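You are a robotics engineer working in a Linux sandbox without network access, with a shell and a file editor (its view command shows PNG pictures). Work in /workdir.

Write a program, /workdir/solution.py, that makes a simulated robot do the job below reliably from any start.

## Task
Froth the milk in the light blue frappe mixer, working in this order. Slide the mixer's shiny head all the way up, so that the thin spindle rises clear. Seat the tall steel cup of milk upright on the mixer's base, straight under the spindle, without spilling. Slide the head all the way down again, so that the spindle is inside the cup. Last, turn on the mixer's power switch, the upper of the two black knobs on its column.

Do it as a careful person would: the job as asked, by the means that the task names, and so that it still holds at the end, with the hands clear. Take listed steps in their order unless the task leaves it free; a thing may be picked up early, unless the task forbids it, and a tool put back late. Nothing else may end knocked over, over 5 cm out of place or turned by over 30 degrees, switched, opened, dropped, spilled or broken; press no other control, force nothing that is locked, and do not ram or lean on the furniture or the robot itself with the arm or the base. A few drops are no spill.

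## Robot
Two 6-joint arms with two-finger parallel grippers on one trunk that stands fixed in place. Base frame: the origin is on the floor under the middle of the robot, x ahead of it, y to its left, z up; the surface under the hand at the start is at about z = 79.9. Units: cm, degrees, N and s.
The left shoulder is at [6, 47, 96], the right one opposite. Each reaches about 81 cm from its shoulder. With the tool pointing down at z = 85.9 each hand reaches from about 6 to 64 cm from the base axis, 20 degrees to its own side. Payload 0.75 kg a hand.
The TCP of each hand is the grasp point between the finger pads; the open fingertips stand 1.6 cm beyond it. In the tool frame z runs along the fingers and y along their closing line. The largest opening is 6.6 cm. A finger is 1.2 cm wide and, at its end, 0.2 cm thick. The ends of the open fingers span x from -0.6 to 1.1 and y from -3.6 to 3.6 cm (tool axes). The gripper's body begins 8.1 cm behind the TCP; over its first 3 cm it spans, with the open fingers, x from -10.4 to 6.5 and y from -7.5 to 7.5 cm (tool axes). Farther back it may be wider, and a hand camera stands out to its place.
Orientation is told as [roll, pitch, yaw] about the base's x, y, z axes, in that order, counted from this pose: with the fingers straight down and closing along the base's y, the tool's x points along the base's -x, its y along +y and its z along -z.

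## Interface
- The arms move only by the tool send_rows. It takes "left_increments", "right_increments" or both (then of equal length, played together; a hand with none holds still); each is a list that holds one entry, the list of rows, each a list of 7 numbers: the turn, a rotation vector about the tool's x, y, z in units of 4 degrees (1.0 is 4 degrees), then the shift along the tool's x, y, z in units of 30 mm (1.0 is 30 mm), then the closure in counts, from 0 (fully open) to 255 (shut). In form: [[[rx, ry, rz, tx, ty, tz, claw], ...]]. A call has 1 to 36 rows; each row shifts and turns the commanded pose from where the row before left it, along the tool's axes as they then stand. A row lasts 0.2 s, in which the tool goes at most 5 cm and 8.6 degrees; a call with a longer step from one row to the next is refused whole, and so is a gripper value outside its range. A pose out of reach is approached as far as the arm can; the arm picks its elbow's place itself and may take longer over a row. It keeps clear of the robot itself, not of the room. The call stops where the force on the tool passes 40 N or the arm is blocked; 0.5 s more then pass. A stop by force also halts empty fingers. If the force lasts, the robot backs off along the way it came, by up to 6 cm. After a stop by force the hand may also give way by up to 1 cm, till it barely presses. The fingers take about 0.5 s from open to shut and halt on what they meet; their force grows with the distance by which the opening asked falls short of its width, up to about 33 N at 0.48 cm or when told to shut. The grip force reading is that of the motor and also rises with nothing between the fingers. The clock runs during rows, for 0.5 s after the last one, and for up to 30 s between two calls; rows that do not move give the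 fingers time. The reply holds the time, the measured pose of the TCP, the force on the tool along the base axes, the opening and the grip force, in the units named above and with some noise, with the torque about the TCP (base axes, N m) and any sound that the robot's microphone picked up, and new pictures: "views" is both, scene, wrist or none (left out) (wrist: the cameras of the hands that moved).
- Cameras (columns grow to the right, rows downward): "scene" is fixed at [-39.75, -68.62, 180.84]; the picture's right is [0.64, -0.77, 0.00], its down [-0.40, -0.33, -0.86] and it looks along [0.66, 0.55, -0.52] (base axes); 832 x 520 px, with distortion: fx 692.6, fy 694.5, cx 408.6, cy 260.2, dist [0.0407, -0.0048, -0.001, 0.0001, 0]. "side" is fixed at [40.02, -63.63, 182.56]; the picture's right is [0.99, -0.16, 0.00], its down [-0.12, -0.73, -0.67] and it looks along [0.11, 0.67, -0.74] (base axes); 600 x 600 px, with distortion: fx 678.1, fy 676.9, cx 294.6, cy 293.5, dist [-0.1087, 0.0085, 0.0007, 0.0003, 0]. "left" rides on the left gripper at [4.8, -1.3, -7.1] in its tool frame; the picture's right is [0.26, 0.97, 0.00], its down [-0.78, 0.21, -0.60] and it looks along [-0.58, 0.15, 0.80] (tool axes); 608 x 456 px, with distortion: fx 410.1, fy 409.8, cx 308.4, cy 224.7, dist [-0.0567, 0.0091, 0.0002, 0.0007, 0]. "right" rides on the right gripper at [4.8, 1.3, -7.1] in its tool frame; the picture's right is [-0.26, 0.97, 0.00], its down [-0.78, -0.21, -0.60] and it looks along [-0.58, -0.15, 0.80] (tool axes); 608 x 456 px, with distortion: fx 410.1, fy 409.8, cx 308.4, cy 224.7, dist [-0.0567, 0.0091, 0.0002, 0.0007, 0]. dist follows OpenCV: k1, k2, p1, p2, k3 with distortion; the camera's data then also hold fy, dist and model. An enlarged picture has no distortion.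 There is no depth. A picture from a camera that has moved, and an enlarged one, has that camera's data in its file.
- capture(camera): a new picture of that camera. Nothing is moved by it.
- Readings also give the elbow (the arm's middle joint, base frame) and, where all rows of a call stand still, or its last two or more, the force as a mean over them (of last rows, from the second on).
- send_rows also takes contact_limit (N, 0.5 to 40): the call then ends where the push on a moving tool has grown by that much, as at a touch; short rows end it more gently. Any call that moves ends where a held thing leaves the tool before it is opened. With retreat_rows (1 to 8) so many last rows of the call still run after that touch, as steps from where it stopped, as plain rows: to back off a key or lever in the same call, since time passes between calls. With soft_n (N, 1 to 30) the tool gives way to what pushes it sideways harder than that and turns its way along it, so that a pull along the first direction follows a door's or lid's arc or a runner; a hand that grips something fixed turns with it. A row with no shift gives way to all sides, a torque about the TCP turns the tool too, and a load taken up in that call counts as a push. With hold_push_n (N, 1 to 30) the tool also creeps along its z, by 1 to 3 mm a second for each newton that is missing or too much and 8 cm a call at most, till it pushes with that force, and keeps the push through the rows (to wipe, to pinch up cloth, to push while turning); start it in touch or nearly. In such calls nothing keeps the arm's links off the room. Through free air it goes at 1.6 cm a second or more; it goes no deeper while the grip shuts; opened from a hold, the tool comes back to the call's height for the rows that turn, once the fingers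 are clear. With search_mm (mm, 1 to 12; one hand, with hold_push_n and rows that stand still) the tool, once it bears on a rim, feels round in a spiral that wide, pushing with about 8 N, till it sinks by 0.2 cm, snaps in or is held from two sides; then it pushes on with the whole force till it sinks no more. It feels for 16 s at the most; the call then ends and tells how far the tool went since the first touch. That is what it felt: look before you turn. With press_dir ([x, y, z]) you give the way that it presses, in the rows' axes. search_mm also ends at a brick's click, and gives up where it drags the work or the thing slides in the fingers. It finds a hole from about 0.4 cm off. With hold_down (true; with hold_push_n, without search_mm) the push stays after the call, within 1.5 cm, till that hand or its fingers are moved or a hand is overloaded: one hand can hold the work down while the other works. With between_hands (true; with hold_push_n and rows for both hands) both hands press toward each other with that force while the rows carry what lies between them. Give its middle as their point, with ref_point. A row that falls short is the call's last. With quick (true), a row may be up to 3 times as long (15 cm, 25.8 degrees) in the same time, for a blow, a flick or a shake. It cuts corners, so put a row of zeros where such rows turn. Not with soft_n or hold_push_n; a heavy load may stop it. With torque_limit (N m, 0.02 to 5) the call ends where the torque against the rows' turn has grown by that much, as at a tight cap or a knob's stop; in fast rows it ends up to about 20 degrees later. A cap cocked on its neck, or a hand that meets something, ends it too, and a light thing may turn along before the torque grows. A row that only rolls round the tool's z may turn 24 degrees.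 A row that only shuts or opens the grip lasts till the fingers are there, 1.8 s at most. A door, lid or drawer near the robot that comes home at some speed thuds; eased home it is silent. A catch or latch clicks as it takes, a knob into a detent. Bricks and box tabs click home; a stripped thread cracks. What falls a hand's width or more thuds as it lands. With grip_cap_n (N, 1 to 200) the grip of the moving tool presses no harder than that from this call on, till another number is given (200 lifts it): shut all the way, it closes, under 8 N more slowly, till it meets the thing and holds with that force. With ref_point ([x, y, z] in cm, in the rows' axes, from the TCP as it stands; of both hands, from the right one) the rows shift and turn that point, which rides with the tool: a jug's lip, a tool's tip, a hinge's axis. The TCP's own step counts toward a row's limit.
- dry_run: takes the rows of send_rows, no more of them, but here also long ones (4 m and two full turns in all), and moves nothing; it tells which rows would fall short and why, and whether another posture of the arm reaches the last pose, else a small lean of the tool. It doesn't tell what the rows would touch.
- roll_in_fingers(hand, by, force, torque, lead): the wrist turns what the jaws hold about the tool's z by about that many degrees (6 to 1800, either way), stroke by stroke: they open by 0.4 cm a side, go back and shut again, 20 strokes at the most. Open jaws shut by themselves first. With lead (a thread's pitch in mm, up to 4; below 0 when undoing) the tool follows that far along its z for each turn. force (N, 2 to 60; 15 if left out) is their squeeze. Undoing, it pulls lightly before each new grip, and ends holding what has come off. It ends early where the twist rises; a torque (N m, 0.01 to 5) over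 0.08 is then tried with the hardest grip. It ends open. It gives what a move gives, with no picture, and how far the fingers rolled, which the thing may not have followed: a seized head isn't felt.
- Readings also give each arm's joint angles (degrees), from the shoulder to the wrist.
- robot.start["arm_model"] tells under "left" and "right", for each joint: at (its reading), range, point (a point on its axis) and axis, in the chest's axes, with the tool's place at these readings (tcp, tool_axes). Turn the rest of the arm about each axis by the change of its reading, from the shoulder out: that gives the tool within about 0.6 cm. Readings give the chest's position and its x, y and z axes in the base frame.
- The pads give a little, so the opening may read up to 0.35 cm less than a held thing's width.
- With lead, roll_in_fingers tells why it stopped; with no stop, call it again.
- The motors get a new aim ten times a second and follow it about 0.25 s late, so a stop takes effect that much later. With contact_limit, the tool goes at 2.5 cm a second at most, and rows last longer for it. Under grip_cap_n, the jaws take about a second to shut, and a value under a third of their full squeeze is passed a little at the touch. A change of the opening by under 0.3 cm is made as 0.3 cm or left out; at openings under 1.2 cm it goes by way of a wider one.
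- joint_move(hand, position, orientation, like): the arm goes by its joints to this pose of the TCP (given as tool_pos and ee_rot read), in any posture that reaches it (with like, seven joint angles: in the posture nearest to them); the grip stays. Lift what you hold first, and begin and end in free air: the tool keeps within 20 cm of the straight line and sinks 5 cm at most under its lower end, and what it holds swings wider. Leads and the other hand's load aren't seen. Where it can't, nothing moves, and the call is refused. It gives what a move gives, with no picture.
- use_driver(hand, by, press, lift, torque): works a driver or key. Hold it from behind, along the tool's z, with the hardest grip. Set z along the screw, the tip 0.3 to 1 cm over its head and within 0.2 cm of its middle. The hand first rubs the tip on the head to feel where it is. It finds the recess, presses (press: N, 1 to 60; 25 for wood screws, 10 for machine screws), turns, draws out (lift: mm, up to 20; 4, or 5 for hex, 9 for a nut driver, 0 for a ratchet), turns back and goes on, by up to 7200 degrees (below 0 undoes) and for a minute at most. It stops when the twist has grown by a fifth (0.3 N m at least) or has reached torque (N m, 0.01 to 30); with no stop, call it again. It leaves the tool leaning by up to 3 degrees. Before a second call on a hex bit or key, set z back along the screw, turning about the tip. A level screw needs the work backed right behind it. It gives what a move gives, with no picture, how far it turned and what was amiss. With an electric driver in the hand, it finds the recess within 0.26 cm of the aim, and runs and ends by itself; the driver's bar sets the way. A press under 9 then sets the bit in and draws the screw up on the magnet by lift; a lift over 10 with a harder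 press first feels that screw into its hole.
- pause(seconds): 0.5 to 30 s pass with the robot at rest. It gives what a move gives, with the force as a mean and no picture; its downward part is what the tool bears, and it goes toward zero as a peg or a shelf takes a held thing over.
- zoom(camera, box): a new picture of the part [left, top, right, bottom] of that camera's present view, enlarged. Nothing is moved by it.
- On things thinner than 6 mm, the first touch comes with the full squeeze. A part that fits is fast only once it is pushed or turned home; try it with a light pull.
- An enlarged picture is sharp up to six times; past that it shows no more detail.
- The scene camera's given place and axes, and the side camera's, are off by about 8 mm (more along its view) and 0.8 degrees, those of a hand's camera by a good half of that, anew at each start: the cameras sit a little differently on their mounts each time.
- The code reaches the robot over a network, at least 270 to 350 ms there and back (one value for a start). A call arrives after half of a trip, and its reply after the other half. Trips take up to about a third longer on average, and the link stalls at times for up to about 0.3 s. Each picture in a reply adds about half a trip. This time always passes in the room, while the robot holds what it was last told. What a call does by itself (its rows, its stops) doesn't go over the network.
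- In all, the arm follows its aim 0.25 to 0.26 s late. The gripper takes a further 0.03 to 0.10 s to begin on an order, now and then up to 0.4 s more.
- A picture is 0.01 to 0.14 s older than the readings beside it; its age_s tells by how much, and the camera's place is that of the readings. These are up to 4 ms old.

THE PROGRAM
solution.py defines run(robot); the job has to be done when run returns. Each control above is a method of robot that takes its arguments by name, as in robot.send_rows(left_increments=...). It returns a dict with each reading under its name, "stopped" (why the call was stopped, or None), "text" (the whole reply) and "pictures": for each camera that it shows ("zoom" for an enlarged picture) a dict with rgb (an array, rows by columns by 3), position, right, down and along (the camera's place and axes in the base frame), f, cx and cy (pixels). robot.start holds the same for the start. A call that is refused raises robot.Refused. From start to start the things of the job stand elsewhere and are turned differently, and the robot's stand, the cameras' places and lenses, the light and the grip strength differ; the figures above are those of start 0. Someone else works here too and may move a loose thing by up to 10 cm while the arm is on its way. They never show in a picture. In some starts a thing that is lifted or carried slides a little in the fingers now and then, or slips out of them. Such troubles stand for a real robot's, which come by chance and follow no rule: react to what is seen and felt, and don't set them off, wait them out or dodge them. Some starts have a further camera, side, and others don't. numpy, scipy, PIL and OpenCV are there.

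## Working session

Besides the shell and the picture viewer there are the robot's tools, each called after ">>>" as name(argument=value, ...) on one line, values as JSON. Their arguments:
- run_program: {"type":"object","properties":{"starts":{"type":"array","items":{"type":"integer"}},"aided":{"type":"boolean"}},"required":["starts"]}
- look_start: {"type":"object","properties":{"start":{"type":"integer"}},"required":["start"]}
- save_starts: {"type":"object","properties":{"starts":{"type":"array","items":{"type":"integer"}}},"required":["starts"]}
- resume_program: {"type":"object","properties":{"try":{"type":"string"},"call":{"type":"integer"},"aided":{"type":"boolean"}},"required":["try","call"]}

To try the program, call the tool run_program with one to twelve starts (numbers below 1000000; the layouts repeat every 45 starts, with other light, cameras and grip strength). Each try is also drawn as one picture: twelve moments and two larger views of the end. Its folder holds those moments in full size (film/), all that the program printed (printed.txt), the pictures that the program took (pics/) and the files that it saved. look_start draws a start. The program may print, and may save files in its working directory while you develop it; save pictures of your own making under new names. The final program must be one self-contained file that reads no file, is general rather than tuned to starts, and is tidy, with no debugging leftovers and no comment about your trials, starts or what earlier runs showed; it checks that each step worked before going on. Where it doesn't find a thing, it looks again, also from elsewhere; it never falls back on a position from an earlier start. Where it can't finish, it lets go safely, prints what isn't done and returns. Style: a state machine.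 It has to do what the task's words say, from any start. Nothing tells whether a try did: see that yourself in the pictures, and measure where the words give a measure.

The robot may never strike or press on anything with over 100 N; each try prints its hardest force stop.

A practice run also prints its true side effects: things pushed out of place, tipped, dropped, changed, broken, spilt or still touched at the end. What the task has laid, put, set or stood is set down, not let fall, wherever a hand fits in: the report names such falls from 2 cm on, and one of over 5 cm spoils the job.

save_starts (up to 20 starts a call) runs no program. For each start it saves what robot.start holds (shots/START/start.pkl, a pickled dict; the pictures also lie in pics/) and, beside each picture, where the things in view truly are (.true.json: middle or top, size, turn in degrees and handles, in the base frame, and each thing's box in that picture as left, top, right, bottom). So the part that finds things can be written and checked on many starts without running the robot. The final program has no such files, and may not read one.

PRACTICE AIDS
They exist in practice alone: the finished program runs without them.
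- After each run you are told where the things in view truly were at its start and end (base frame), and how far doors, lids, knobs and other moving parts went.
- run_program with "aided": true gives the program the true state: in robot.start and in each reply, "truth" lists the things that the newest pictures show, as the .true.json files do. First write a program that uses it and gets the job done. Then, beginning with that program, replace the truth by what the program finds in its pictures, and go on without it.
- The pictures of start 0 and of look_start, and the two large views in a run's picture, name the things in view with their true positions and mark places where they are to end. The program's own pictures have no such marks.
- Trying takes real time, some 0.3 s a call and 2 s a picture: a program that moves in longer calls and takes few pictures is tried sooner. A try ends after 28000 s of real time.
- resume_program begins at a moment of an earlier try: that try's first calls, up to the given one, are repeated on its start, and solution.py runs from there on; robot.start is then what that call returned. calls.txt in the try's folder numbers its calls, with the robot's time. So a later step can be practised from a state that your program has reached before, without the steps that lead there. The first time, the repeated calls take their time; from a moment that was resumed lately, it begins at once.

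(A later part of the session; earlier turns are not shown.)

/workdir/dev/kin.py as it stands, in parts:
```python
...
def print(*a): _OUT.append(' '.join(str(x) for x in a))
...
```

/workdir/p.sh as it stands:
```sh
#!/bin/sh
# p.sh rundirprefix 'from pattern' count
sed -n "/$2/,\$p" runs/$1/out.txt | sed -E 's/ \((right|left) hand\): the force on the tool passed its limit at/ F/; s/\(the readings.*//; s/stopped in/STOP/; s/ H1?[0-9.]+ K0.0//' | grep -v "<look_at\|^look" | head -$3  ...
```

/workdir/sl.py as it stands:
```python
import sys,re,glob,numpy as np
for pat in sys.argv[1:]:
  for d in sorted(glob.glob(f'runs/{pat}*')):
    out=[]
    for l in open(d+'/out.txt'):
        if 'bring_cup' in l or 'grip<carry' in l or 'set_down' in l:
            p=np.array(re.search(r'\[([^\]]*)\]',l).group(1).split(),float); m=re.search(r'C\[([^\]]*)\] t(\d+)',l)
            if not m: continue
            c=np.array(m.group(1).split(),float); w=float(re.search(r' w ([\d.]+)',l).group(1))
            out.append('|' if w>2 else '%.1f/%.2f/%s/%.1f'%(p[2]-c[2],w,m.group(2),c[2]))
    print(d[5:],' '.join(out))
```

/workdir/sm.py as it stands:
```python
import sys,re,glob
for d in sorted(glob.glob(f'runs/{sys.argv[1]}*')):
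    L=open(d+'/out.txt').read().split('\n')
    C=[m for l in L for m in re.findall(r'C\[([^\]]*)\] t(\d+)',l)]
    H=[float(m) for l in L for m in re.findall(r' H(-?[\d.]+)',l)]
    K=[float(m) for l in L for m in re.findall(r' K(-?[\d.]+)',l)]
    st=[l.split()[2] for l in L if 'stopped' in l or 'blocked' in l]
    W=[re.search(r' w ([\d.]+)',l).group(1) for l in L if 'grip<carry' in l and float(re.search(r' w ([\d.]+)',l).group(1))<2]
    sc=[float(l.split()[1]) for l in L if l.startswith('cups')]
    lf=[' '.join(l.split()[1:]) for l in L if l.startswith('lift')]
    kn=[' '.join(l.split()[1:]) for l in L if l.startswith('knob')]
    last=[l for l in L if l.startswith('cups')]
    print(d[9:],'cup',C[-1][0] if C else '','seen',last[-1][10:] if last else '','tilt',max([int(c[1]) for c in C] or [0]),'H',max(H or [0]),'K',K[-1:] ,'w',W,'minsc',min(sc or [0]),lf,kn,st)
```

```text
truly, parts that move: mixer head slides from 0 (shut) to 120 (open) mm: 120 at the start, -0 to 120 on the way, 120 at the end; power switch of the frappe mixer turns from 0 (shut) to 90 (open) degrees: 0 at the start, 0 to 90 on the way, 90 at the end; sparkling water key slides from 0 (shut) to 4 (open) mm: -0 at the start, -0 to -0 on the way, -0 at the end; still water key slides from 0 (shut) to 4 (open) mm: -0 at the start, -0 to -0 on the way, -0 at the end; juicer cover turns from 0 (shut) to 95 (open) degrees: 0 at the start, 0 to 0 on the way, 0 at the end; juicer start key slides from 0 (shut) to 4 (open) mm: -0 at the start, -0 to -0 on the way, -0 at the end; power switch of the orange juicer turns from 0 (shut) to 90 (open) degrees: 90 at the start, 90 to 90 on the way, 90 at the end; right squeezing drum turns from 0 (shut) to 360 (open) degrees: -0 at the start, -0 to -0 on the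 way, -0 at the end
Done: the cup is seated, the head is down and the power is on.
[1, 1, 1, 3, 2, 1, 2, 1, 0] stops 0

start 344: the program ran to its end; ended at 278 s after 115 calls; force stops 0; side effects: none; picture: runs/028_start344/film.png
truly, at the start (base frame, cm): mixer head middle [60.8, -0.4, 106.7], slid to 12.0 (shut 0.0, open 12.0); tall mixer cup middle [41.1, 16.3, 85.5], turned -93.0 degrees; mixer cup stand top [59.8, -0.4, 82.8], turned -90.0 degrees; power switch of the frappe mixer middle [68.7, -9.8, 105.3], turned to 0.0 degrees (shut 0.0, open 90.0); juicer cover middle [47.9, 55.3, 117.2], turned to 0.0 degrees (shut 0.0, open 95.0); sparkling water key middle [49.6, -43.5, 114.3], slid to -0.0 (shut 0.0, open 0.4); still water key middle [49.6, -33.5, 114.3], slid to -0.0 (shut 0.0, open 0.4); power switch of the orange juicer middle [47.3, 41.5, 131.8], turned to 90.0 degrees (shut 0.0, open 90.0); juicer start key middle [47.9, 52.5, 131.8], slid to -0.0 (shut 0.0, open 0.4); right squeezing drum middle [58.0, 48.6, 118.8], turned to -0.0 degrees (shut 0.0, open 360.0); left squeezing drum middle [57.8, 62.6, 118.8], turned to -0.0 degrees (shut 0.0, open 360.0); power switch of the cream whipper middle [51.2, -74.0, 99.8], turned to 90.0 degrees (shut 0.0, open 90.0); peel drawer middle [54.2, 65.6, 88.2], slid to 0.0 (shut 0.0, open 11.0)
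truly, at the end (base frame, cm): mixer head middle [60.8, -0.4, 106.7], slid to 12.0 (shut 0.0, open 12.0); tall mixer cup middle [60.7, 1.0, 88.5], turned -108.0 degrees; mixer cup stand top [59.8, -0.4, 82.8], turned -90.0 degrees; power switch of the frappe mixer middle [68.7, -9.8, 105.3], turned to 89.7 degrees (shut 0.0, open 90.0); sparkling water key middle [49.6, -43.5, 114.3], slid to -0.0 (shut 0.0, open 0.4); juicer cover middle [47.9, 55.3, 117.2], turned to 0.0 degrees (shut 0.0, open 95.0); power switch of the orange juicer middle [47.3, 41.5, 131.8], turned to 90.0 degrees (shut 0.0, open 90.0); still water key middle [49.6, -33.5, 114.3], slid to -0.0 (shut 0.0, open 0.4); juicer start key middle [47.9, 52.5, 131.8], slid to -0.0 (shut 0.0, open 0.4); right squeezing drum middle [58.0, 48.6, 118.8], turned to -0.0 degrees (shut 0.0, open 360.0); left squeezing drum middle [57.8, 62.6, 118.8], turned to -0.0 degrees (shut 0.0, open 360.0); power switch of the cream whipper middle [51.2, -74.0, 99.8], turned to 90.0 degrees (shut 0.0, open 90.0); peel drawer middle [54.2, 65.6, 88.2], slid to 0.0 (shut 0.0, open 11.0)
truly, parts that move: mixer head slides from 0 (shut) to 120 (open) mm: 120 at the start, -0 to 120 on the way, 120 at the end; power switch of the frappe mixer turns from 0 (shut) to 90 (open) degrees: 0 at the start, 0 to 90 on the way, 89.7 at the end; juicer cover turns from 0 (shut) to 95 (open) degrees: 0 at the start, 0 to 0 on the way, 0 at the end; sparkling water key slides from 0 (shut) to 4 (open) mm: -0 at the start, -0 to -0 on the way, -0 at the end; still water key slides from 0 (shut) to 4 (open) mm: -0 at the start, -0 to -0 on the way, -0 at the end; power switch of the orange juicer turns from 0 (shut) to 90 (open) degrees: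 90 at the start, 90 to 90 on the way, 90 at the end; juicer start key slides from 0 (shut) to 4 (open) mm: -0 at the start, -0 to -0 on the way, -0 at the end; right squeezing drum turns from 0 (shut) to 360 (open) degrees: -0 at the start, -0 to -0 on the way, -0 at the end
Done: the cup is seated, the head is down and the power is on.
[1, 1, 1, 1, 2, 1, 2, 1, 0] stops 0

start 390: the program ran to its end; ended at 245 s after 121 calls; force stops 0; side effects: mixer cup tipped; spilled 17 ml or g; something was spilt; picture: runs/028_start390/film.png
truly, at the start (base frame, cm): mixer head middle [65.0, -15.9, 106.6], slid to 12.0 (shut 0.0, open 12.0); tall mixer cup middle [51.1, 11.3, 85.5], turned 36.0 degrees; mixer cup stand top [64.0, -15.9, 82.8], turned -89.0 degrees; power switch of the frappe mixer middle [73.1, -25.2, 105.2], turned to 0.0 degrees (shut 0.0, open 90.0); juicer cover middle [51.3, 39.5, 117.2], turned to 0.0 degrees (shut 0.0, open 95.0); still water key middle [54.3, -49.2, 114.2], slid to -0.0 (shut 0.0, open 0.4); sparkling water key middle [54.5, -59.2, 114.2], slid to -0.0 (shut 0.0, open 0.4); juicer start key middle [51.3, 36.8, 131.8], slid to -0.0 (shut 0.0, open 0.4); left squeezing drum middle [61.1, 47.0, 118.8], turned to -0.0 degrees (shut 0.0, open 360.0); power switch of the orange juicer middle [50.8, 25.8, 131.8], turned to 90.0 degrees (shut 0.0, open 90.0); right squeezing drum middle [61.4, 33.0, 118.8], turned to -0.0 degrees (shut 0.0, open 360.0); white-lidded ginseng canister middle [32.1, 69.4, 87.9], turned -89.0 degrees; peel drawer middle [57.4, 49.9, 88.2], slid to 0.0 (shut 0.0, open 11.0); mixer rinse key middle [51.3, 81.3, 103.0], slid to -0.0 (shut 0.0, open 0.4)
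truly, at the end (base frame, cm): mixer head middle [65.0, -15.9, 118.6], slid to 0.0 (shut 0.0, open 12.0); tall mixer cup middle [50.8, -21.2, 86.7], turned -36.0 degrees; mixer cup stand top [64.0, -15.9, 82.8], turned -89.0 degrees; power switch of the frappe mixer middle [73.1, -25.2, 105.2], turned to 0.0 degrees (shut 0.0, open 90.0); juicer cover middle [51.3, 39.5, 117.2], turned to 0.0 degrees (shut 0.0, open 95.0); still water key middle [54.3, -49.2, 114.2], slid to -0.0 (shut 0.0, open 0.4); sparkling water key middle [54.5, -59.2, 114.2], slid to -0.0 (shut 0.0, open 0.4); juicer start key middle [51.3, 36.8, 131.8], slid to -0.0 (shut 0.0, open 0.4); left squeezing drum middle [61.1, 47.0, 118.8], turned to -0.0 degrees (shut 0.0, open 360.0); power switch of the orange juicer middle [50.8, 25.8, 131.8], turned to 90.0 degrees (shut 0.0, open 90.0); right squeezing drum middle [61.4, 33.0, 118.8], turned to -0.0 degrees (shut 0.0, open 360.0); white-lidded ginseng canister middle [32.1, 69.4, 87.9], turned -89.0 degrees; peel drawer middle [57.4, 49.9, 88.2], slid to 0.0 (shut 0.0, open 11.0); mixer rinse key middle [51.3, 81.3, 103.0], slid to -0.0 (shut 0.0, open 0.4)
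truly, parts that move: mixer head slides from 0 (shut) to 120 (open) mm: 120 at the start, -0 to 120 on the way, 0 at the end; power switch of the frappe mixer turns from 0 (shut) to 90 (open) degrees: 0 at the start, 0 to 0 on the way, 0 at the end; juicer cover turns from 0 (shut) to 95 (open) degrees: 0 at the start, 0 to 0 on the way, 0 at the end; still water key slides from 0 (shut) to 4 (open) mm: -0 at the start, -0 to -0 on the way, -0 at the end; sparkling water key slides from 0 (shut) to 4 (open) mm: -0 at the start, -0 to -0 on the way, -0 at the end; juicer start key slides from 0 (shut) to 4 (open) mm: -0 at the start, -0 to -0 on the way, -0 at the end; left squeezing drum turns from 0 (shut) to 360 (open) degrees: -0 at the start, -0 to -0 on the way, -0 at the end; power switch of the orange juicer turns from 0 (shut) to 90 (open) degrees: 90 at the start, 90 to 90 on the way, 90 at the end
Could not find the cup: the cup is not to be seen. Not done: find the cup, put the cup on the base, seat the cup under the spindle, lower the head, turn on the power, let the milk froth.
[1, 1, 2, 3, 1, 0, 0, 0, 0] stops 1

start 436: the program ran to its end; ended at 762 s after 319 calls; force stops 7, the hardest at 85 N; side effects: none; picture: runs/028_start436/film.png
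truly, at the start (base frame, cm): mixer head middle [74.4, -17.7, 106.1], slid to 12.0 (shut 0.0, open 12.0); tall mixer cup middle [50.2, 3.7, 84.9], turned 178.0 degrees; mixer cup stand top [73.4, -17.8, 82.2], turned -85.0 degrees; power switch of the frappe mixer middle [83.0, -26.5, 104.7], turned to 0.0 degrees (shut 0.0, open 90.0); juicer cover middle [57.4, 36.8, 116.7], turned to 0.0 degrees (shut 0.0, open 95.0); juicer start key middle [57.6, 34.1, 131.2], slid to -0.0 (shut 0.0, open 0.4); white-lidded ginseng canister middle [36.5, 65.5, 87.4], turned -85.0 degrees; still water key middle [65.7, -51.5, 113.7], slid to -0.0 (shut 0.0, open 0.4); left squeezing drum middle [66.8, 44.9, 118.2], turned to -0.0 degrees (shut 0.0, open 360.0); sparkling water key middle [66.5, -61.5, 113.7], slid to -0.0 (shut 0.0, open 0.4); power switch of the orange juicer middle [57.8, 23.1, 131.2], turned to 90.0 degrees (shut 0.0, open 90.0); mixer rinse key middle [55.0, 78.5, 102.4], slid to -0.0 (shut 0.0, open 0.4); peel drawer middle [62.9, 47.6, 87.7], slid to 0.0 (shut 0.0, open 11.0)
truly, at the end (base frame, cm): mixer head middle [74.4, -17.7, 106.1], slid to 12.0 (shut 0.0, open 12.0); tall mixer cup middle [75.4, -18.7, 87.9], turned 149.0 degrees; mixer cup stand top [73.4, -17.8, 82.2], turned -85.0 degrees; power switch of the frappe mixer middle [83.0, -26.5, 104.7], turned to 90.0 degrees (shut 0.0, open 90.0); juicer cover middle [57.4, 36.8, 116.7], turned to 0.0 degrees (shut 0.0, open 95.0); juicer start key middle [57.6, 34.1, 131.2], slid to -0.0 (shut 0.0, open 0.4); white-lidded ginseng canister middle [36.5, 65.5, 87.4], turned -85.0 degrees; still water key middle [65.7, -51.5, 113.7], slid to -0.0 (shut 0.0, open 0.4); left squeezing drum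 middle [66.8, 44.9, 118.2], turned to -0.0 degrees (shut 0.0, open 360.0); sparkling water key middle [66.5, -61.5, 113.7], slid to -0.0 (shut 0.0, open 0.4); power switch of the orange juicer middle [57.8, 23.1, 131.2], turned to 90.0 degrees (shut 0.0, open 90.0); mixer rinse key middle [55.0, 78.5, 102.4], slid to -0.0 (shut 0.0, open 0.4); peel drawer middle [62.9, 47.6, 87.7], slid to 0.0 (shut 0.0, open 11.0)
truly, parts that move: mixer head slides from 0 (shut) to 120 (open) mm: 120 at the start, 4 to 120 on the way, 120 at the end; power switch of the frappe mixer turns from 0 (shut) to 90 (open) degrees: 0 at the start, 0 to 90 on the way, 90 at the end; juicer cover turns from 0 (shut) to 95 (open) degrees: 0 at the start, 0 to 0 on the way, 0 at the end; juicer start key slides from 0 (shut) to 4 (open) mm: -0 at the start, -0 to -0 on the way, -0 at the end; still water key slides from 0 (shut) to 4 (open) mm: -0 at the start, -0 to -0 on the way, -0 at the end; left squeezing drum turns from 0 (shut) to 360 (open) degrees: -0 at the start, -0 to -0 on the way, -0 at the end; sparkling water key slides from 0 (shut) to 4 (open) mm: -0 at the start, -0 to -0 on the way, -0 at the end; power switch of the orange juicer turns from 0 (shut) to 90 (open) degrees: 90 at the start, 90 to 90 on the way, 90 at the end
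Could not turn on the power: it kept failing. Not done: turn on the power, let the milk froth.
[1, 4, 1, 6, 2, 1, 8, 0, 0] stops 7

start 482: the program ran to its end; ended at 309 s after 124 calls; force stops 0; side effects: none; picture: runs/028_start482/film.png
truly, at the start (base frame, cm): mixer head middle [64.9, -11.7, 106.7], slid to 12.0 (shut 0.0, open 12.0); tall mixer cup middle [56.1, 20.8, 85.5], turned 110.0 degrees; mixer cup stand top [63.9, -11.6, 82.8], turned -92.0 degrees; power switch of the frappe mixer middle [72.4, -21.5, 105.3], turned to 0.0 degrees (shut 0.0, open 90.0); still water key middle [52.2, -44.2, 114.3], slid to -0.0 (shut 0.0, open 0.4); sparkling water key middle [51.8, -54.2, 114.3], slid to -0.0 (shut 0.0, open 0.4); juicer cover middle [54.5, 44.5, 117.3], turned to 0.0 degrees (shut 0.0, open 95.0); juicer start key middle [54.4, 41.7, 131.8], slid to -0.0 (shut 0.0, open 0.4); power switch of the orange juicer middle [53.3, 30.8, 131.8], turned to 90.0 degrees (shut 0.0, open 90.0); left squeezing drum middle [64.8, 51.4, 118.8], turned to -0.0 degrees (shut 0.0, open 360.0); right squeezing drum middle [64.2, 37.4, 118.8], turned to -0.0 degrees (shut 0.0, open 360.0); white-lidded ginseng canister middle [37.1, 75.4, 88.0], turned -92.0 degrees; peel drawer middle [61.3, 54.5, 88.3], slid to 0.0 (shut 0.0, open 11.0)
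truly, at the end (base frame, cm): mixer head middle [64.9, -11.7, 106.7], slid to 12.0 (shut 0.0, open 12.0); tall mixer cup middle [64.6, -13.2, 88.5], turned 105.0 degrees; mixer cup stand top [63.9, -11.6, 82.8], turned -92.0 degrees; power switch of the frappe mixer middle [72.4, -21.5, 105.3], turned to 90.0 degrees (shut 0.0, open 90.0); still water key middle [52.2, -44.2, 114.3], slid to -0.0 (shut 0.0, open 0.4); sparkling water key middle [51.8, -54.2, 114.3], slid to -0.0 (shut 0.0, open 0.4); juicer cover middle [54.5, 44.5, 117.3], turned to 0.0 degrees (shut 0.0, open 95.0); juicer start key middle [54.4, 41.7, 131.8], slid to -0.0 (shut 0.0, open 0.4); power switch of the orange juicer middle [53.3, 30.8, 131.8], turned to 90.0 degrees (shut 0.0, open 90.0); left squeezing drum middle [64.8, 51.4, 118.8], turned to -0.0 degrees (shut 0.0, open 360.0); right squeezing drum middle [64.2, 37.4, 118.8], turned to -0.0 degrees (shut 0.0, open 360.0); white-lidded ginseng canister middle [37.1, 75.4, 88.0], turned -92.0 degrees; peel drawer middle [61.3, 54.5, 88.3], slid to 0.0 (shut 0.0, open 11.0)
truly, parts that move: mixer head slides from 0 (shut) to 120 (open) mm: 120 at the start, -0 to 120 on the way, 120 at the end; power switch of the frappe mixer turns from 0 (shut) to 90 (open) degrees: 0 at the start, 0 to 90 on the way, 90 at the end; still water key slides from 0 (shut) to 4 (open) mm: -0 at the start, -0 to -0 on the way, -0 at the end; sparkling water key slides from 0 (shut) to 4 (open) mm: -0 at the start, -0 to -0 on the way, -0 at the end; juicer cover turns from 0 (shut) to 95 (open) degrees: 0 at the start, 0 to 0 on the way, 0 at the end; juicer start key slides from 0 (shut) to 4 (open) mm: -0 at the start, -0 to -0 on the way, -0 at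 the end; power switch of the orange juicer turns from 0 (shut) to 90 (open) degrees: 90 at the start, 90 to 90 on the way, 90 at the end; left squeezing drum turns from 0 (shut) to 360 (open) degrees: -0 at the start, -0 to -0 on the way, -0 at the end
Done: the cup is seated, the head is down and the power is on.
[1, 1, 1, 2, 2, 1, 2, 1, 0] stops 0

start 528: the program ran to its end; ended at 277 s after 115 calls; force stops 0; side effects: none; picture: runs/028_start528/film.png
truly, at the start (base frame, cm): mixer head middle [66.9, 35.7, 107.8], slid to 12.0 (shut 0.0, open 12.0); tall mixer cup middle [57.0, 52.5, 86.7], turned 74.0 degrees; mixer cup stand top [65.9, 35.6, 83.9], turned -84.0 degrees; power switch of the frappe mixer middle [75.7, 27.1, 106.4], turned to 0.0 degrees (shut 0.0, open 90.0); cream key middle [66.4, -51.3, 109.4], slid to -0.0 (shut 0.0, open 0.4); power switch of the cream whipper middle [64.4, -38.4, 100.9], turned to 90.0 degrees (shut 0.0, open 90.0); power switch of the orange juicer middle [49.4, 76.2, 132.9], turned to 90.0 degrees (shut 0.0, open 90.0); ham and cheese sandwich middle [45.4, -67.0, 82.5]; cream well lid middle [73.4, -44.0, 122.4], turned to -0.0 degrees (shut 0.0, open 88.0); mixer spindle middle [65.9, 35.6, 91.9], turned to 0.0 degrees (shut 0.0, open 360.0)
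truly, at the end (base frame, cm): mixer head middle [66.9, 35.7, 107.8], slid to 12.0 (shut 0.0, open 12.0); tall mixer cup middle [65.6, 34.4, 89.7], turned 68.0 degrees; power switch of the frappe mixer middle [75.7, 27.1, 106.4], turned to 90.0 degrees (shut 0.0, open 90.0); cream key middle [66.4, -51.3, 109.4], slid to -0.0 (shut 0.0, open 0.4); power switch of the cream whipper middle [64.4, -38.4, 100.9], turned to 90.0 degrees (shut 0.0, open 90.0); power switch of the orange juicer middle [49.4, 76.2, 132.9], turned to 90.0 degrees (shut 0.0, open 90.0); ham and cheese sandwich middle [45.4, -67.0, 82.5]; cream well lid middle [73.4, -44.0, 122.4], turned to -0.0 degrees (shut 0.0, open 88.0); mixer spindle middle [65.9, 35.6, 91.9], turned to 50574.2 degrees (shut 0.0, open 360.0)
truly, parts that move: mixer head slides from 0 (shut) to 120 (open) mm: 120 at the start, -0 to 120 on the way, 120 at the end; power switch of the frappe mixer turns from 0 (shut) to 90 (open) degrees: 0 at the start, 0 to 90 on the way, 90 at the end; cream key slides from 0 (shut) to 4 (open) mm: -0 at the start, -0 to -0 on the way, -0 at the end; power switch of the cream whipper turns from 0 (shut) to 90 (open) degrees: 90 at the start, 90 to 90 on the way, 90 at the end; power switch of the orange juicer turns from 0 (shut) to 90 (open) degrees: 90 at the start, 90 to 90 on the way, 90 at the end; cream well lid turns from 0 (shut) to 88 (open) degrees: -0 at the start, -0 to -0 on the way, -0 at the end; mixer spindle turns from 0 (shut) to 360 (open) degrees: 0 at the start, 0 to 50574.2 on the way, 50574.2 at the end; still water key slides from 0 (shut) to 4 (open) mm: -0 at the start, -0 to -0 on the way, -0 at the end
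Done: the cup is seated, the head is down and the power is on.
[1, 1, 1, 1, 2, 1, 2, 1, 0] stops 0
```

```bash
cd /workdir; python3 sm.py 028 | cut -c1-260; python3 sl.py 028_start390 028_start436 028_start206 028_start298; grep "bring_cup\|set_down\|grip<carry" runs/028_start390/out.txt | tail -12 | cut -c1-190
```

```text
start114 cup 0.2 -0.5 0.  seen [0.17 -0.43 0. ] tilt 12 H 12.0 K [90.0] w ['0.46'] minsc 0.6 ['0.54 12.10', '0.50 0.05'] ['179 0', '137 88'] []
start160 cup 0.2 0.1 -0.  seen [0.13 0.01 0. ] tilt 6 H 12.0 K [89.4] w ['0.57'] minsc 0.63 ['0.60 12.05', '0.53 -0.10'] ['185 -2', '171 88'] []
start206 cup 0.1 0. -0.  seen [0.04 -0.05 0. ] tilt 5 H 12.0 K [90.0] w ['0.56', '0.34', '0.56'] minsc 0.64 ['0.50 12.05', '0.52 -0.05'] ['188 0', '173 92'] []
start22 cup 0.3 -0. -0.  seen [0.12 0.04 0. ] tilt 5 H 12.0 K [90.0] w ['0.67'] minsc 0.33 ['0.62 12.05', '0.58 0.00'] ['163 4', '158 86'] []
start252 cup 0.3 -0.1 -0.  seen [0.23 -0.11 0. ] tilt 12 H 12.0 K [90.0] w ['0.53', '0.5'] minsc 0.69 ['0.61 12.05', '0.58 0.05'] ['189 0', '156 90'] ['line<switch_on']
start298 cup 0.2 0.1 0.  seen [0.14 0.11 0. ] tilt 9 H 12.0 K [90.0] w ['0.54', '0.47'] minsc 0.56 ['0.61 12.10', '0.54 0.00'] ['163 0', '155 88'] []
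start344 cup 0.4 -0.2 -0.  seen [0.21 -0.1 0. ] tilt 13 H 12.0 K [89.7] w ['0.68'] minsc 0.63 ['0.63 12.10', '0.54 0.00'] ['166 2', '155 88'] []
start390 cup -12. -6. -1.8 seen [-12.87 -6.8 -3. ] tilt 74 H 12.0 K [0.0] w ['0.55', '0.63'] minsc 0.22 ['0.55 12.15'] [] ['line<bring_cup']
start436 cup 0.6 -0.1 -0.  seen [0.48 -0.16 0. ] tilt 11 H 11.6 K [90.0] w ['0.5'] minsc 0.58 ['0.55 11.30', '0.52 11.40', '0.54 11.40', '0.53 11.65', '0.56 0.00'] ['178 0', '168 0', '153 -2', '171 0', '162 0', '168 0', '175 0'] ['line<switch_on', 'line<switch
start482 cup 0.3 0. -0.  seen [0.18 -0.03 0. ] tilt 12 H 12.0 K [90.0] w ['0.42', '0.46'] minsc 0.64 ['0.60 12.00', '0.56 -0.05'] ['183 4', '164 94'] []
start528 cup 0.4 0.3 0.  seen [0.05 0.55 0. ] tilt 6 H 12.0 K [90.0] w ['0.42'] minsc 0.61 ['0.25 11.95', '0.45 12.00', '0.31 -0.15'] ['172 2', '147 90'] []
start68 cup 0.2 0.3 0.  seen [0.01 0.18 0. ] tilt 10 H 12.0 K [89.6] w ['0.45', '0.47'] minsc 0.45 ['0.60 12.10', '0.57 0.05'] ['148 4', '142 88'] []
028_start390 | | 11.5/0.55/3/-2.8 11.3/0.50/5/-1.6 11.3/0.50/5/-1.2 11.3/0.50/5/-1.0 11.3/0.50/5/-2.2 11.3/0.50/5/-2.6 11.3/0.50/5/-2.6 | | 10.9/0.63/1/-3.0 12.5/0.42/4/-2.8 12.5/0.42/4/-2.8 12.2/0.42/5/-2.5 12.2/0.40/6/-2.5 13.1/0.38/4/-1.8 12.9/0.38/4/-1.0 14.0/0.00/74/-1.8 14.2/0.00/74/-1.8 |
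028_start436 | | | | | | | | | | | 11.4/0.50/6/-2.7 11.5/0.48/4/-2.0 11.5/0.46/6/-1.2 11.3/0.46/6/-0.9 11.2/0.46/8/-0.8 11.2/0.46/7/0.8 11.1/0.46/9/2.1 11.1/0.46/9/2.1 11.0/0.46/9/2.1 11.0/0.46/10/2.1 10.8/0.46/10/2.0 10.9/0.46/9/1.5 11.0/0.46/9/1.0 11.0/0.46/9/0.6 10.8/0.46/11/0.8 |
028_start206 | 11.1/0.56/4/-2.8 11.1/0.53/5/-1.6 11.0/0.53/5/-1.6 11.0/0.53/5/-1.2 11.0/0.53/5/-2.5 11.0/0.53/5/-2.5 | | 11.4/0.34/4/-2.6 11.5/0.34/3/-1.5 12.3/0.25/3/-1.8 12.2/0.25/3/-2.3 12.4/0.25/3/-2.5 | | 11.4/0.56/3/-2.8 11.3/0.53/4/-1.8 11.2/0.53/4/-1.2 11.2/0.53/4/-1.2 11.3/0.53/4/1.2 11.3/0.53/5/1.5 11.1/0.53/5/0.9 11.1/0.53/5/0.5 11.1/0.53/5/0.5 |
028_start298 | | 11.2/0.54/1/-2.8 11.1/0.51/3/-1.2 11.0/0.51/4/-1.0 11.1/0.50/4/-2.6 11.0/0.51/4/-2.6 | | 11.0/0.47/6/-2.5 10.7/0.44/8/-1.3 10.7/0.44/8/-0.8 10.7/0.44/8/-0.6 10.7/0.44/8/2.0 10.7/0.44/8/2.0 10.7/0.43/9/1.5 10.5/0.43/9/0.9 10.5/0.43/9/0.9 |
138.9 l grip<carry_cup [-22.8 16.3 8.7] e [0.1 0.1 0. ] F [-5 8 -3] w 2.81 q [-58 29 87 32 31 -51] C[-24.7 12.6 -3. ] t0 h-170 H12.0 K0.0
157.0 r grip<carry_cup [-27. 4.7 12.6] e [0. 0. -0.] F [12 13 -2] w 2.79 q [48 6 111 3 28 -9] C[-24.7 12.6 -3. ] t0 h-170 H12.0 K0.0
165.7 r grip<carry_cup [-22. 10.9 7.9] e [-0.1 0. -0.2] F [-5 -8 5] w 0.63 q [49 24 95 2 27 -8] C[-24.7 12.5 -3. ] t1 h-170 H12.0 K0.0
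167.3 r line<bring_cup [-22. 11.1 9.7] e [-0.1 0.2 0.3] F [1 0 -10] w 0.42 q [49 22 94 3 29 -7] C[-24.4 13.8 -2.8] t4 h177 H12.0 K0.0
171.5 r line<bring_cup [-12.5 -3.7 9.7] e [-0.1 0.4 0.4] F [-15 -8 0] w 0.42 q [30 19 99 3 27 -8] C[-13.8 -0.5 -2.8] t4 h160 H12.0 K0.0
173.1 r settle<bring_cup [-12.1 -4.1 9.7] e [0.3 0.1 0.3] F [10 6 8] w 0.42 q [30 19 99 4 26 -8] C[-13.5 -0.7 -2.5] t5 h160 H12.0 K0.0
174.8 r settle<bring_cup [-12.3 -4.2 9.7] e [0.1 -0.1 0.4] F [8 6 6] w 0.4 q [30 19 99 4 27 -8] C[-13.8 -0.8 -2.5] t6 h160 H12.0 K0.0
176.6 r line<bring_cup [-12.7 -4.4 11.3] e [-0.3 -0.3 -0.7] F [1 0 -12] w 0.38 q [30 17 98 2 32 -7] C[-13.6 -1.6 -1.8] t4 h162 H12.0 K0.0
178.2 r settle<bring_cup [-12.3 -4.3 11.9] e [0. -0.1 -0. ] F [1 1 -12] w 0.38 q [30 17 96 2 33 -7] C[-13.2 -1.4 -1. ] t4 h162 H12.0 K0.0
182.0 r line<bring_cup [-2.7 -7.4 12.2] e [0. 0. 0.] F [-10 -5 -4] w 0.0 q [23 31 75 2 40 -5] C[-12. -6. -1.8] t74 h142 H12.0 K0.0 stopped in row 11 (right hand): the held thing left the too
183.6 r relax<set_down [-2.6 -7.4 12.4] e [0.1 0. 0.1] F [4 2 1] w 0.0 q [23 31 75 3 40 -6] C[-12. -6. -1.8] t74 h142 H12.0 K0.0
185.6 r grip<carry_cup [-2.6 -7.4 12.4] e [0.1 0. 0.1] F [2 1 0] w 2.79 q [23 31 75 3 40 -6] C[-12. -6. -1.8] t74 h142 H12.0 K0.0
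```

```bash
cd /workdir && ./p.sh 028_start436 "== FIND_MIXER" 34 | sed -E 's/ C\[[^]]*\] t[0-9]+ h-?[0-9]+//' | cut -c1-150; grep "^look" runs/028_start436/out.txt | sed -n '1,5p;$p'
```

```text
== FIND_MIXER -> RAISE_HEAD
23.1 r travel<slide_head [-15.1 0.2 27.5] e [-0.1 -0. 0. ] F [-11 -10 -4] w 6.59 q [38 16 81 -50 36 -27]
24.7 r grip<slide_head [-15.1 0.1 27.5] e [-0. -0.1 0. ] F [-11 -12 -4] w 4.4 q [38 16 81 -50 36 -27]
26.8 r line<slide_head [-11.5 0.4 25.8] e [-0. 0.1 0.3] F [-14 -10 -4] w 4.4 q [36 23 74 -49 34 -29]
28.9 r line<slide_head [-8.9 0.4 24.4] e [-0. 0. 0.3] F [-16 -10 -3] w 4.4 q [34 28 69 -47 33 -32]
30.5 r grip<slide_head [-8.9 0.5 24. ] e [0. 0.1 -0.1] F [-15 -8 0] w 1.12 q [34 28 68 -47 33 -32]
33.4 r pull_bar<slide_head [-9. 0.5 24.6] e [-0.1 0. -1.8] F [8 1 -20] w 1.15 q [37 29 70 -64 36 -16]
35.8 r pull_bar<slide_head [-9. 0.5 25.6] e [-0.2 0. -1.4] F [10 5 -19] w 1.15 q [38 29 71 -77 38 -3]
38.3 r pull_bar<slide_head [-8.9 0.5 26.8] e [-0.2 0. -1.2] F [8 5 -19] w 1.15 q [38 29 73 -87 40 7]
40.5 r pull_bar<slide_head [-8.9 0.6 28. ] e [-0.2 -0. -1.3] F [0 0 -20] w 1.14 q [39 29 74 -98 41 16]
42.8 r pull_bar<slide_head [-8.9 0.6 29.2] e [-0.2 0. -1.2] F [0 2 -21] w 1.14 q [39 29 75 -107 42 25]
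45.1 r pull_bar<slide_head [-8.9 0.5 30.3] e [-0.2 -0. -1.2] F [-1 2 -21] w 1.1 q [38 29 77 -117 44 33]
47.3 r pull_bar<slide_head [-8.8 0.6 31.4] e [-0.2 -0. -1.3] F [-5 1 -22] w 1.1 q [37 29 79 -127 45 42]
49.8 r pull_bar<slide_head [-8.8 0.6 32.9] e [-0.1 -0.1 -1. ] F [-1 4 -23] w 1.09 q [36 29 80 -138 46 51]
52.5 r pull_bar<slide_head [-8.7 0.5 34.1] e [-0. -0.1 -1.2] F [0 4 -22] w 1.06 q [33 29 81 -154 47 63]
55.7 r pull_bar<slide_head [-8.5 0.6 35.4] e [0.2 -0.1 -1.2] F [2 -1 -29] w 1.04 q [28 29 82 -175 47 78]
57.6 r pull_bar<slide_head [-8.4 0.6 35.4] e [0.3 -0. -1.8] F [-9 -5 -38] w 1.06 q [28 29 81 -175 47 77]
59.4 r relax<slide_head [-8.4 0.6 35.4] e [-0. -0.1 -0. ] F [2 0 -2] w 1.04 q [29 29 81 -171 47 74]
61.0 r grip<slide_head [-8.4 0.6 35.3] e [-0.1 0. -0. ] F [1 0 -2] w 4.43 q [29 29 81 -171 47 73]
63.5 r line<slide_head [-14.6 -0.8 32.4] e [-0.1 0.3 0.1] F [15 7 -4] w 4.43 q [32 21 101 -168 59 72]
lift 0.55 11.30
== RAISE_HEAD -> RAISE_HEAD
75.5 r travel<slide_head [-15.7 1.3 33.6] e [-0. 0.3 -0.1] F [-10 -10 -1] w 6.59 q [44 20 90 -122 55 39]
77.2 r grip<slide_head [-15.7 1.4 33.7] e [-0. 0.4 0. ] F [-10 -10 0] w 4.4 q [44 20 90 -122 55 39]
79.2 r line<slide_head [-12.1 0.9 34.6] e [-0.3 0.2 -0. ] F [-13 -11 -2] w 4.4 q [41 24 81 -122 50 37]
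81.3 r line<slide_head [-9.1 0.7 35.2] e [-0.3 0.2 -0.1] F [-16 -10 -2] w 4.4 q [38 29 73 -120 46 34]
82.9 r grip<slide_head [-9.1 0.6 35.1] e [-0.2 0.2 -0.2] F [-15 -10 1] w 1.3 q [38 29 73 -120 46 34]
85.2 r pull_bar<slide_head [-9. 0.7 35.3] e [0.1 0.1 -1.7] F [-3 -2 -17] w 1.15 q [38 29 73 -124 47 38]
86.8 r relax<slide_head [-8.9 0.6 35.3] e [0. -0. -0.] F [3 -6 0] w 1.14 q [38 29 73 -122 47 35]
88.5 r grip<slide_head [-9.1 0.7 35.3] e [-0.2 -0. 0. ] F [-8 -7 -3] w 4.45 q [39 29 73 -121 48 35]
91.0 r line<slide_head [-15.8 1.7 33.4] e [0.1 0.1 -0.3] F [15 13 -1] w 4.45 q [45 21 88 -119 57 39]
lift 0.52 11.40
== RAISE_HEAD -> RAISE_HEAD
102.4 r travel<slide_head [-15.6 1.1 33.7] e [0. 0.1 -0.1] F [-10 -11 0] w 6.59 q [44 20 90 -122 55 40]
look 1 r 1 dq [0.1 0. 0.1 0.1 0.6 -1.5] off [0.01 -0.04 0.01]
look 2 r 2 dq [-0.3 0. 0. 1. 0.4 -3.1] off [-0.29 -0.41 -1.22]
look 3 r 3 dq [-0.1 0.1 0.1 0.9 0.7 -2.7] off [0.11 -0.14 0.14]
look 4 r 4 dq [-0.1 0.1 0.1 1. 0.7 -2.7] off [0.05 0.12 0.07]
look 5 r 5 dq [-0.1 0.1 0.1 1. 0.7 -2.7] off [0.05 0.11 0.17]
look 30 r 24 dq [-0.2 0.1 0.2 1. 0.4 -2.7] off [0.04 -0.03 0.13]
```

```bash
cd /workdir && ./p.sh 028_start436 "== FIND_CUP" 14 | cut -c1-150; grep -A24 "== LOWER_HEAD" runs/028_start436/out.txt | sed -E 's/ C\[[^]]*\] t[0-9]+ h-?[0-9]+//; s/stopped in row.*limit at/STOP/' | cut -c1-160; grep "switch_on" runs/028_start436/out.txt | grep "grip<\|stopped" | tail -16 | sed -E 's/ C\[[^]]*\] t[0-9]+ h-?[0-9]+//; s/stopped in row.*limit at/STOP/' | cut -c1-140
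```

```text
== FIND_CUP -> CARRY_CUP
cups 0.79 [-23.31 23.36 -3. ]
handle 351 3.1
164.8 r travel<carry_cup [-30.3 19.8 13.3] e [0.4 0.3 0.4] F [-6 -11 1] w 6.59 q [63 33 70 -38 57 76] C[-23. 23.6 -3. ] t0 h-6
166.4 r grip<carry_cup [-30.3 19.8 13.3] e [0.4 0.3 0.4] F [-9 -16 -2] w 2.8 q [63 33 70 -38 57 76] C[-23. 23.6 -3. ] t0 h-6
168.9 r line<carry_cup [-23.1 20.3 12. ] e [0.4 0.3 0.6] F [-14 -20 -2] w 2.8 q [57 44 53 -34 58 64] C[-23. 23.6 -3. ] t0 h-6
170.5 r settle<carry_cup [-22.9 20.1 12.5] e [0.7 0.1 1.1] F [-5 -10 0] w 2.8 q [57 44 53 -37 59 63] C[-23. 23.6 -3. ] t0 h-6
172.2 r settle<carry_cup [-24.2 20.5 10.9] e [-0.6 0.5 -0.5] F [4 4 4] w 2.8 q [58 44 54 -33 59 66] C[-23. 23.6 -3. ] t0 h-6
173.8 r settle<carry_cup [-23.2 19.8 11.6] e [0.4 -0.2 0.2] F [-1 -2 2] w 2.8 q [58 44 55 -38 59 62] C[-23. 23.6 -3. ] t0 h-6
175.5 r settle<carry_cup [-23.9 20.2 11. ] e [-0.3 0.2 -0.4] F [1 2 4] w 2.8 q [58 44 54 -34 58 66] C[-23. 23.6 -3. ] t0 h-6
177.2 r settle<carry_cup [-23.2 19.6 11.5] e [0.4 -0.4 0.1] F [-12 -20 -2] w 2.8 q [58 44 54 -38 59 62] C[-23. 23.6 -3. ] t0 h-6
cups 0.58 [-23.6 24.05 -3. ]
180.4 r line<carry_cup [-22.1 19.9 9.5] e [0.6 -0.2 1.1] F [-8 -9 3] w 2.82 q [57 46 55 -39 56 66] C[-22.9 23.5 -3. ] t0 h-6
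181.8 r grip<carry_cup [-22.1 19.9 9.2] e [0.7 -0.2 0.8] F [-7 -8 3] w 2.82 q [57 47 54 -39 56 66] C[-22.9 23.5 -3. ] t0 h-6
== LOWER_HEAD -> SWITCH_ON
471.2 r travel<look_at [-11.4 -13.4 23.6] e [-0.9 -0.9 -0.7] F [-18 -4 -7] w 6.58 q [14 21 70 5 49 -7] H0.0 K0.0
look 24 r 18 dq [-0.2 0.1 0. 0.9 0.4 -2.8] off [-0.02 0.01 0.22]
knob 178 0
473.7 r grip<switch_on [-11.3 -13.4 23.6] e [-0.9 -0.9 -0.7] F [-18 -4 -6] w 2.58 q [14 21 70 5 49 -7] H0.0 K0.0
481.5 r travel<switch_on [-1.4 -13.7 19.4] e [-1. -1.1 -1.6] F [-16 -2 4] w 2.58 q [10 40 82 160 40 -161] H0.0 K0.0
484.0 r line<switch_on [4.2 -12. 19.6] e [-0.5 -1.3 -2.2] F [-22 -5 3] w 2.58 q [11 50 60 156 28 -156] H0.0 K0.0
487.4 r line<switch_on [6.7 -11.4 19.9] e [-0.3 -1.5 -2.5] F [-26 -8 3] w 2.59 q [12 57 47 153 22 -152] H0.0 K0.0
489.1 r relax<switch_on [6.3 -12.4 16.8] e [-0.4 -1.1 -3. ] F [28 7 -8] w 2.58 q [12 56 52 159 21 -159] H0.0 K0.0
490.7 r grip<switch_on [6.2 -12.5 16.8] e [-0.5 -1.2 -3. ] F [27 8 -7] w 0.0 q [12 56 52 159 21 -159] H0.0 K0.0
492.4 r grip<switch_on [6.2 -12.5 16.8] e [-0.5 -1.1 -3. ] F [9 4 -7] w 2.59 q [12 56 52 159 21 -159] H0.0 K0.0
495.7 r line<switch_on [-3.5 -15.3 16.2] e [-1. -0.7 -0.4] F [18 5 -7] w 2.59 q [11 37 90 169 37 -170] H0.0 K0.0
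== SWITCH_ON -> SWITCH_ON
502.6 r travel<look_at [-11.1 -13.6 23.1] e [-0.6 -1. -1.1] F [-19 -5 -7] w 2.59 q [14 22 69 4 50 -7] H0.0 K0.0
504.3 r grip<look_at [-11. -13.6 23.2] e [-0.5 -1. -1.1] F [-12 -4 -3] w 6.59 q [14 22 69 4 50 -7] H0.0 K0.0
look 25 r 19 dq [-0.2 0.1 0.1 0.9 0.4 -2.8] off [0.06 0.01 0.2 ]
knob 168 0
506.8 r grip<switch_on [-11. -13.5 23.2] e [-0.5 -1. -1.1] F [-12 -4 -3] w 2.59 q [14 22 69 4 50 -7] H0.0 K0.0
514.6 r travel<switch_on [-1.1 -13.3 19.2] e [-0.7 -0.8 -1.7] F [-16 -3 4] w 2.59 q [10 41 81 160 40 -160] H0.0 K0.0
517.0 r line<switch_on [4.5 -11.9 19.1] e [-0.2 -1.2 -2.7] F [-23 -6 3] w 2.59 q [11 52 59 155 28 -156] H0.0 K0.0
520.7 r line<switch_on [6.9 -11.2 19.6] e [-0.1 -1.4 -2.7] F [-23 -8 4] w 2.59 q [12 58 45 151 21 -151] H0.0 K0.0
522.3 r relax<switch_on [6.7 -12.2 16.5] e [-0.3 -1. -3.1] F [27 8 -8] w 2.59 q [12 58 50 157 21 -157] H0.0 K0.0
524.0 r grip<switch_on [6.6 -12.3 16.4] e [-0.3 -1.1 -3.1] F [28 7 -9] w 0.0 q [12 57 50 158 21 -158] H0.0 K0.0
525.6 r grip<switch_on [6.6 -12.4 16.4] e [-0.3 -1.1 -3.1] F [12 4 -7] w 2.59 q [12 57 50 158 21 -158] H0.0 K0.0
528.9 r line<switch_on [-3.1 -15.2 16. ] e [-1. -0.7 -0.1] F [19 4 -7] w 2.59 q [10 38 89 168 39 -169] H0.0 K0.0
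557.6 r line<switch_on [6.4 -11.8 19.6] e [0. 0. 0.] F [1 -3 -2] w 2.7 q [8 59 44 130 29 46] H0.0 K1.6 STOP 50 N (the readings are from afte
560.4 r grip<switch_on [6.1 -10.9 18.8] e [0. 0. 0.] F [18 3 -3] w 1.49 q [9 59 44 128 30 46] H0.0 K0.0 STOP 85 N (the readings are from aft
584.4 r grip<switch_on [-10.4 -13.6 23.2] e [0.1 -1.1 -1. ] F [-8 -3 -4] w 2.59 q [13 24 66 5 51 -10] H0.0 K0.0
610.7 r grip<switch_on [7.2 -10.6 23.3] e [0.2 -0.5 -0.9] F [16 5 0] w 2.53 q [11 60 38 146 24 -145] H0.0 K0.9
613.5 r grip<switch_on [7.2 -10.6 23.3] e [0.2 -0.6 -0.9] F [-1 -1 1] w 2.62 q [11 60 38 146 24 -146] H0.0 K0.2
628.3 r grip<switch_on [-10.4 -13.5 23.8] e [0.1 -1. -0.5] F [-19 -4 -8] w 2.59 q [13 23 66 6 51 -10] H0.0 K0.6
654.1 r grip<switch_on [7.2 -10.6 23.2] e [0.2 -0.4 -0.9] F [-2 0 0] w 2.58 q [11 60 39 145 24 -145] H0.0 K0.8
656.1 r grip<switch_on [7.2 -10.6 23.2] e [0.2 -0.4 -0.9] F [18 6 1] w 2.61 q [11 60 39 145 23 -145] H0.0 K0.5
670.4 r grip<switch_on [-10.5 -12.9 23.9] e [0. -0.3 -0.3] F [-13 -4 -4] w 2.58 q [14 23 66 7 51 -10] H0.0 K0.6
693.0 r line<switch_on [6.9 -10.4 23.2] e [0. 0. 0.] F [-1 -2 0] w 2.5 q [11 59 40 146 25 -145] H0.0 K-0.0 STOP 40 N (the readings are from 
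694.8 r line<switch_on [7. -10.3 23.1] e [0. 0. 0.] F [-14 -5 -1] w 2.42 q [12 59 40 145 24 -146] H0.0 K-0.0 STOP 56 N (the readings are fro
697.5 r grip<switch_on [7. -10.1 23.1] e [0. 0. 0.] F [-24 -5 2] w 1.94 q [12 59 40 143 23 -144] H0.0 K0.2 STOP 60 N (the readings are from 
714.5 r grip<switch_on [-10.2 -13.5 23.1] e [0.3 -1. -1.1] F [-11 -2 -5] w 2.59 q [13 24 67 7 50 -9] H0.0 K0.0
737.0 r line<switch_on [6.9 -10.2 23.6] e [0. 0. 0.] F [-3 -1 -1] w 2.51 q [12 59 40 147 26 -146] H0.0 K-0.0 STOP 40 N (the readings are fro
742.6 r grip<switch_on [6.9 -10.1 23.2] e [-0. 0.1 -0. ] F [-4 0 1] w 1.39 q [12 57 42 144 21 -144] H0.0 K0.7
752.2 r grip<switch_on [7.1 -11.4 22. ] e [0. -0.2 -0. ] F [5 3 0] w 2.59 q [11 57 43 144 19 -47] H0.0 K90.0
```

```bash
cd /workdir && cat > st2.py <<'EOF'
import pickle,sys,glob,numpy as np,collections
np.set_printoptions(suppress=True,precision=1,linewidth=200)
L=[e for e in pickle.load(open('runs/028_start436/log.pkl','rb')) if 'r' in e]
for j,e in enumerate(L):
    if 16<=j<=24 or (j<150 and 'travel' in e['tag'] and j%2): print(j,e['r']['t'],e['tag'][:16].ljust(16),(e['cmd']-e['q']+180)%360-180,e['cmd'].round() if j<22 else '')
C=collections.Counter()
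for d in glob.glob('runs/02[578]*'):
    for e in pickle.load(open(d+'/log.pkl','rb')):
        if 'r' in e:
            for l in e['r']['text'].split('\n'):
                if not l.startswith(('t:','left_','right_','chest','stopped in')) and 'allow a turn' not in l: C[d[5:],e['r']['t'],l[:220]]+=1
for k in list(C)[:12]: print(k)
print([k for k in L[20]['r']])
import pickle; print([(j['range']) for j in pickle.load(open('shots/0/start.pkl','rb'))['arm_model']['right']['joints']])
EOF
python3 st2.py
```

```text
1 10.6 travel<look_at   [-0.1  0.5 -0.8  0.4 -0.6 -0.1] [ 47.   8.  86. -28.  45.  83.]
3 18.6 travel<look_at   [ 0.1  0.5 -0.8  0.4 -0.4  0. ] [ 28.   7. 100. -10.  27.  15.]
16 49.8 pull_bar<slide_h [-0.4 -4.3 -1.7 -3.1  1.5  0.7] [  35.   25.   78. -142.   48.   52.]
17 52.5 pull_bar<slide_h [-0.3 -4.3 -2.  -2.   1.9  0.2] [  33.   25.   79. -156.   49.   63.]
18 55.7 pull_bar<slide_h [-1.4 -6.  -2.3 -5.5  2.   4.1] [ 27.  23.  79. 179.  49.  82.]
19 57.6 pull_bar<slide_h [-1.5 -6.4 -2.6 -6.   1.3  4.7] [ 27.  23.  79. 179.  48.  81.]
20 59.4 relax<slide_head [-0.9 -1.1 -0.5 -3.9 -0.2  2.7] [  28.   28.   81. -174.   46.   77.]
21 61.0 grip<slide_head  [-1.  -1.1 -0.5 -3.8 -0.4  3.1] [  28.   28.   81. -174.   46.   77.]
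22 63.5 line<slide_head  [-1.3 -2.1  0.2 -3.3  0.4  2.1] 
23 68.8 travel<look_at   [-1.8 -1.5  0.4  2.6 -1.  -4.8] 
24 70.4 grip<look_at     [-1.8 -1.5  0.4  1.8 -1.1 -4. ] 
25 75.5 travel<slide_hea [-1.  -0.5  0.8 -3.5 -1.2  2.5] 
45 122.1 travel<look_at   [-2.1 -1.6  0.5  2.4 -1.3 -4.7] 
47 128.9 travel<slide_hea [-1.1 -0.5  0.9 -3.7 -1.2  2.5] 
57 150.5 travel<look_at   [-1.8 -1.8  0.5  2.1 -1.3 -4.2] 
59 159.3 travel<look_at   [-0.4 -2.   4.  -1.6 -2.7 -0. ] 
71 190.5 travel<look_at   [-0.5 -4.4  4.5 -1.3 -2.6 -0.1] 
73 197.7 travel<carry_cup [-0.7 -2.2  4.1 -1.  -3.1  0. ] 
97 256.6 travel<look_at   [-0.5 -4.6  4.9 -1.3 -2.8 -0.2] 
99 263.6 travel<carry_cup [-0.8 -2.1  4.1 -1.1 -2.9  0.1] 
123 321.9 travel<look_at   [-0.5 -4.7  4.9 -1.1 -2.7 -0.5] 
125 328.9 travel<carry_cup [-0.8 -2.1  4.1 -1.1 -3.1  0.2] 
('027_start3', 273.4, 'heard: click')
('025_start12', 277.5, 'stops so far: 1, the hardest at 40 N')
('025_start12', 279.1, 'stops so far: 1, the hardest at 40 N')
('025_start12', 280.7, 'stops so far: 1, the hardest at 40 N')
('025_start12', 282.3, 'stops so far: 1, the hardest at 40 N')
('025_start12', 287.9, 'heard: click')
('025_start12', 287.9, 'stops so far: 1, the hardest at 40 N')
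('025_start12', 289.5, 'stops so far: 1, the hardest at 40 N')
('025_start12', 290.9, 'stops so far: 1, the hardest at 40 N')
('025_start12', 293.7, 'stops so far: 1, the hardest at 40 N')
('025_start12', 304.7, 'stops so far: 1, the hardest at 40 N')
('025_start12', 306.4, 'stops so far: 1, the hardest at 40 N')
['stopped', 'text', 't', 'left_tool_pos', 'left_ee_rot', 'left_contact_force', 'left_ft_torque', 'left_grip_width', 'left_grip_force', 'left_joint angles', 'left_elbow', 'right_tool_pos', 'right_ee_rot', 'right_contact_force', 'right_ft_torque', 'right_grip_width', 'right_grip_force', 'right_joint angles', 'right_elbow', "right joints allow a turn about the tool's z of", 'chest position', 'chest axes', 'truth']Traceback (most recent call last):
  File "/workdir/st2.py", line 14, in <module>
    import pickle; print([(j['range']) for j in pickle.load(open('shots/0/start.pkl','rb'))['arm_model']['right']['joints']])
                                                ~~~~~~~~~~~~~~~~~~~~~~~~~~~~~~~~~~~~~~~~~~~~~~~~~~~~~~~~~~~~~~~~~^^^^^^^^^^
KeyError: 'joints'
```

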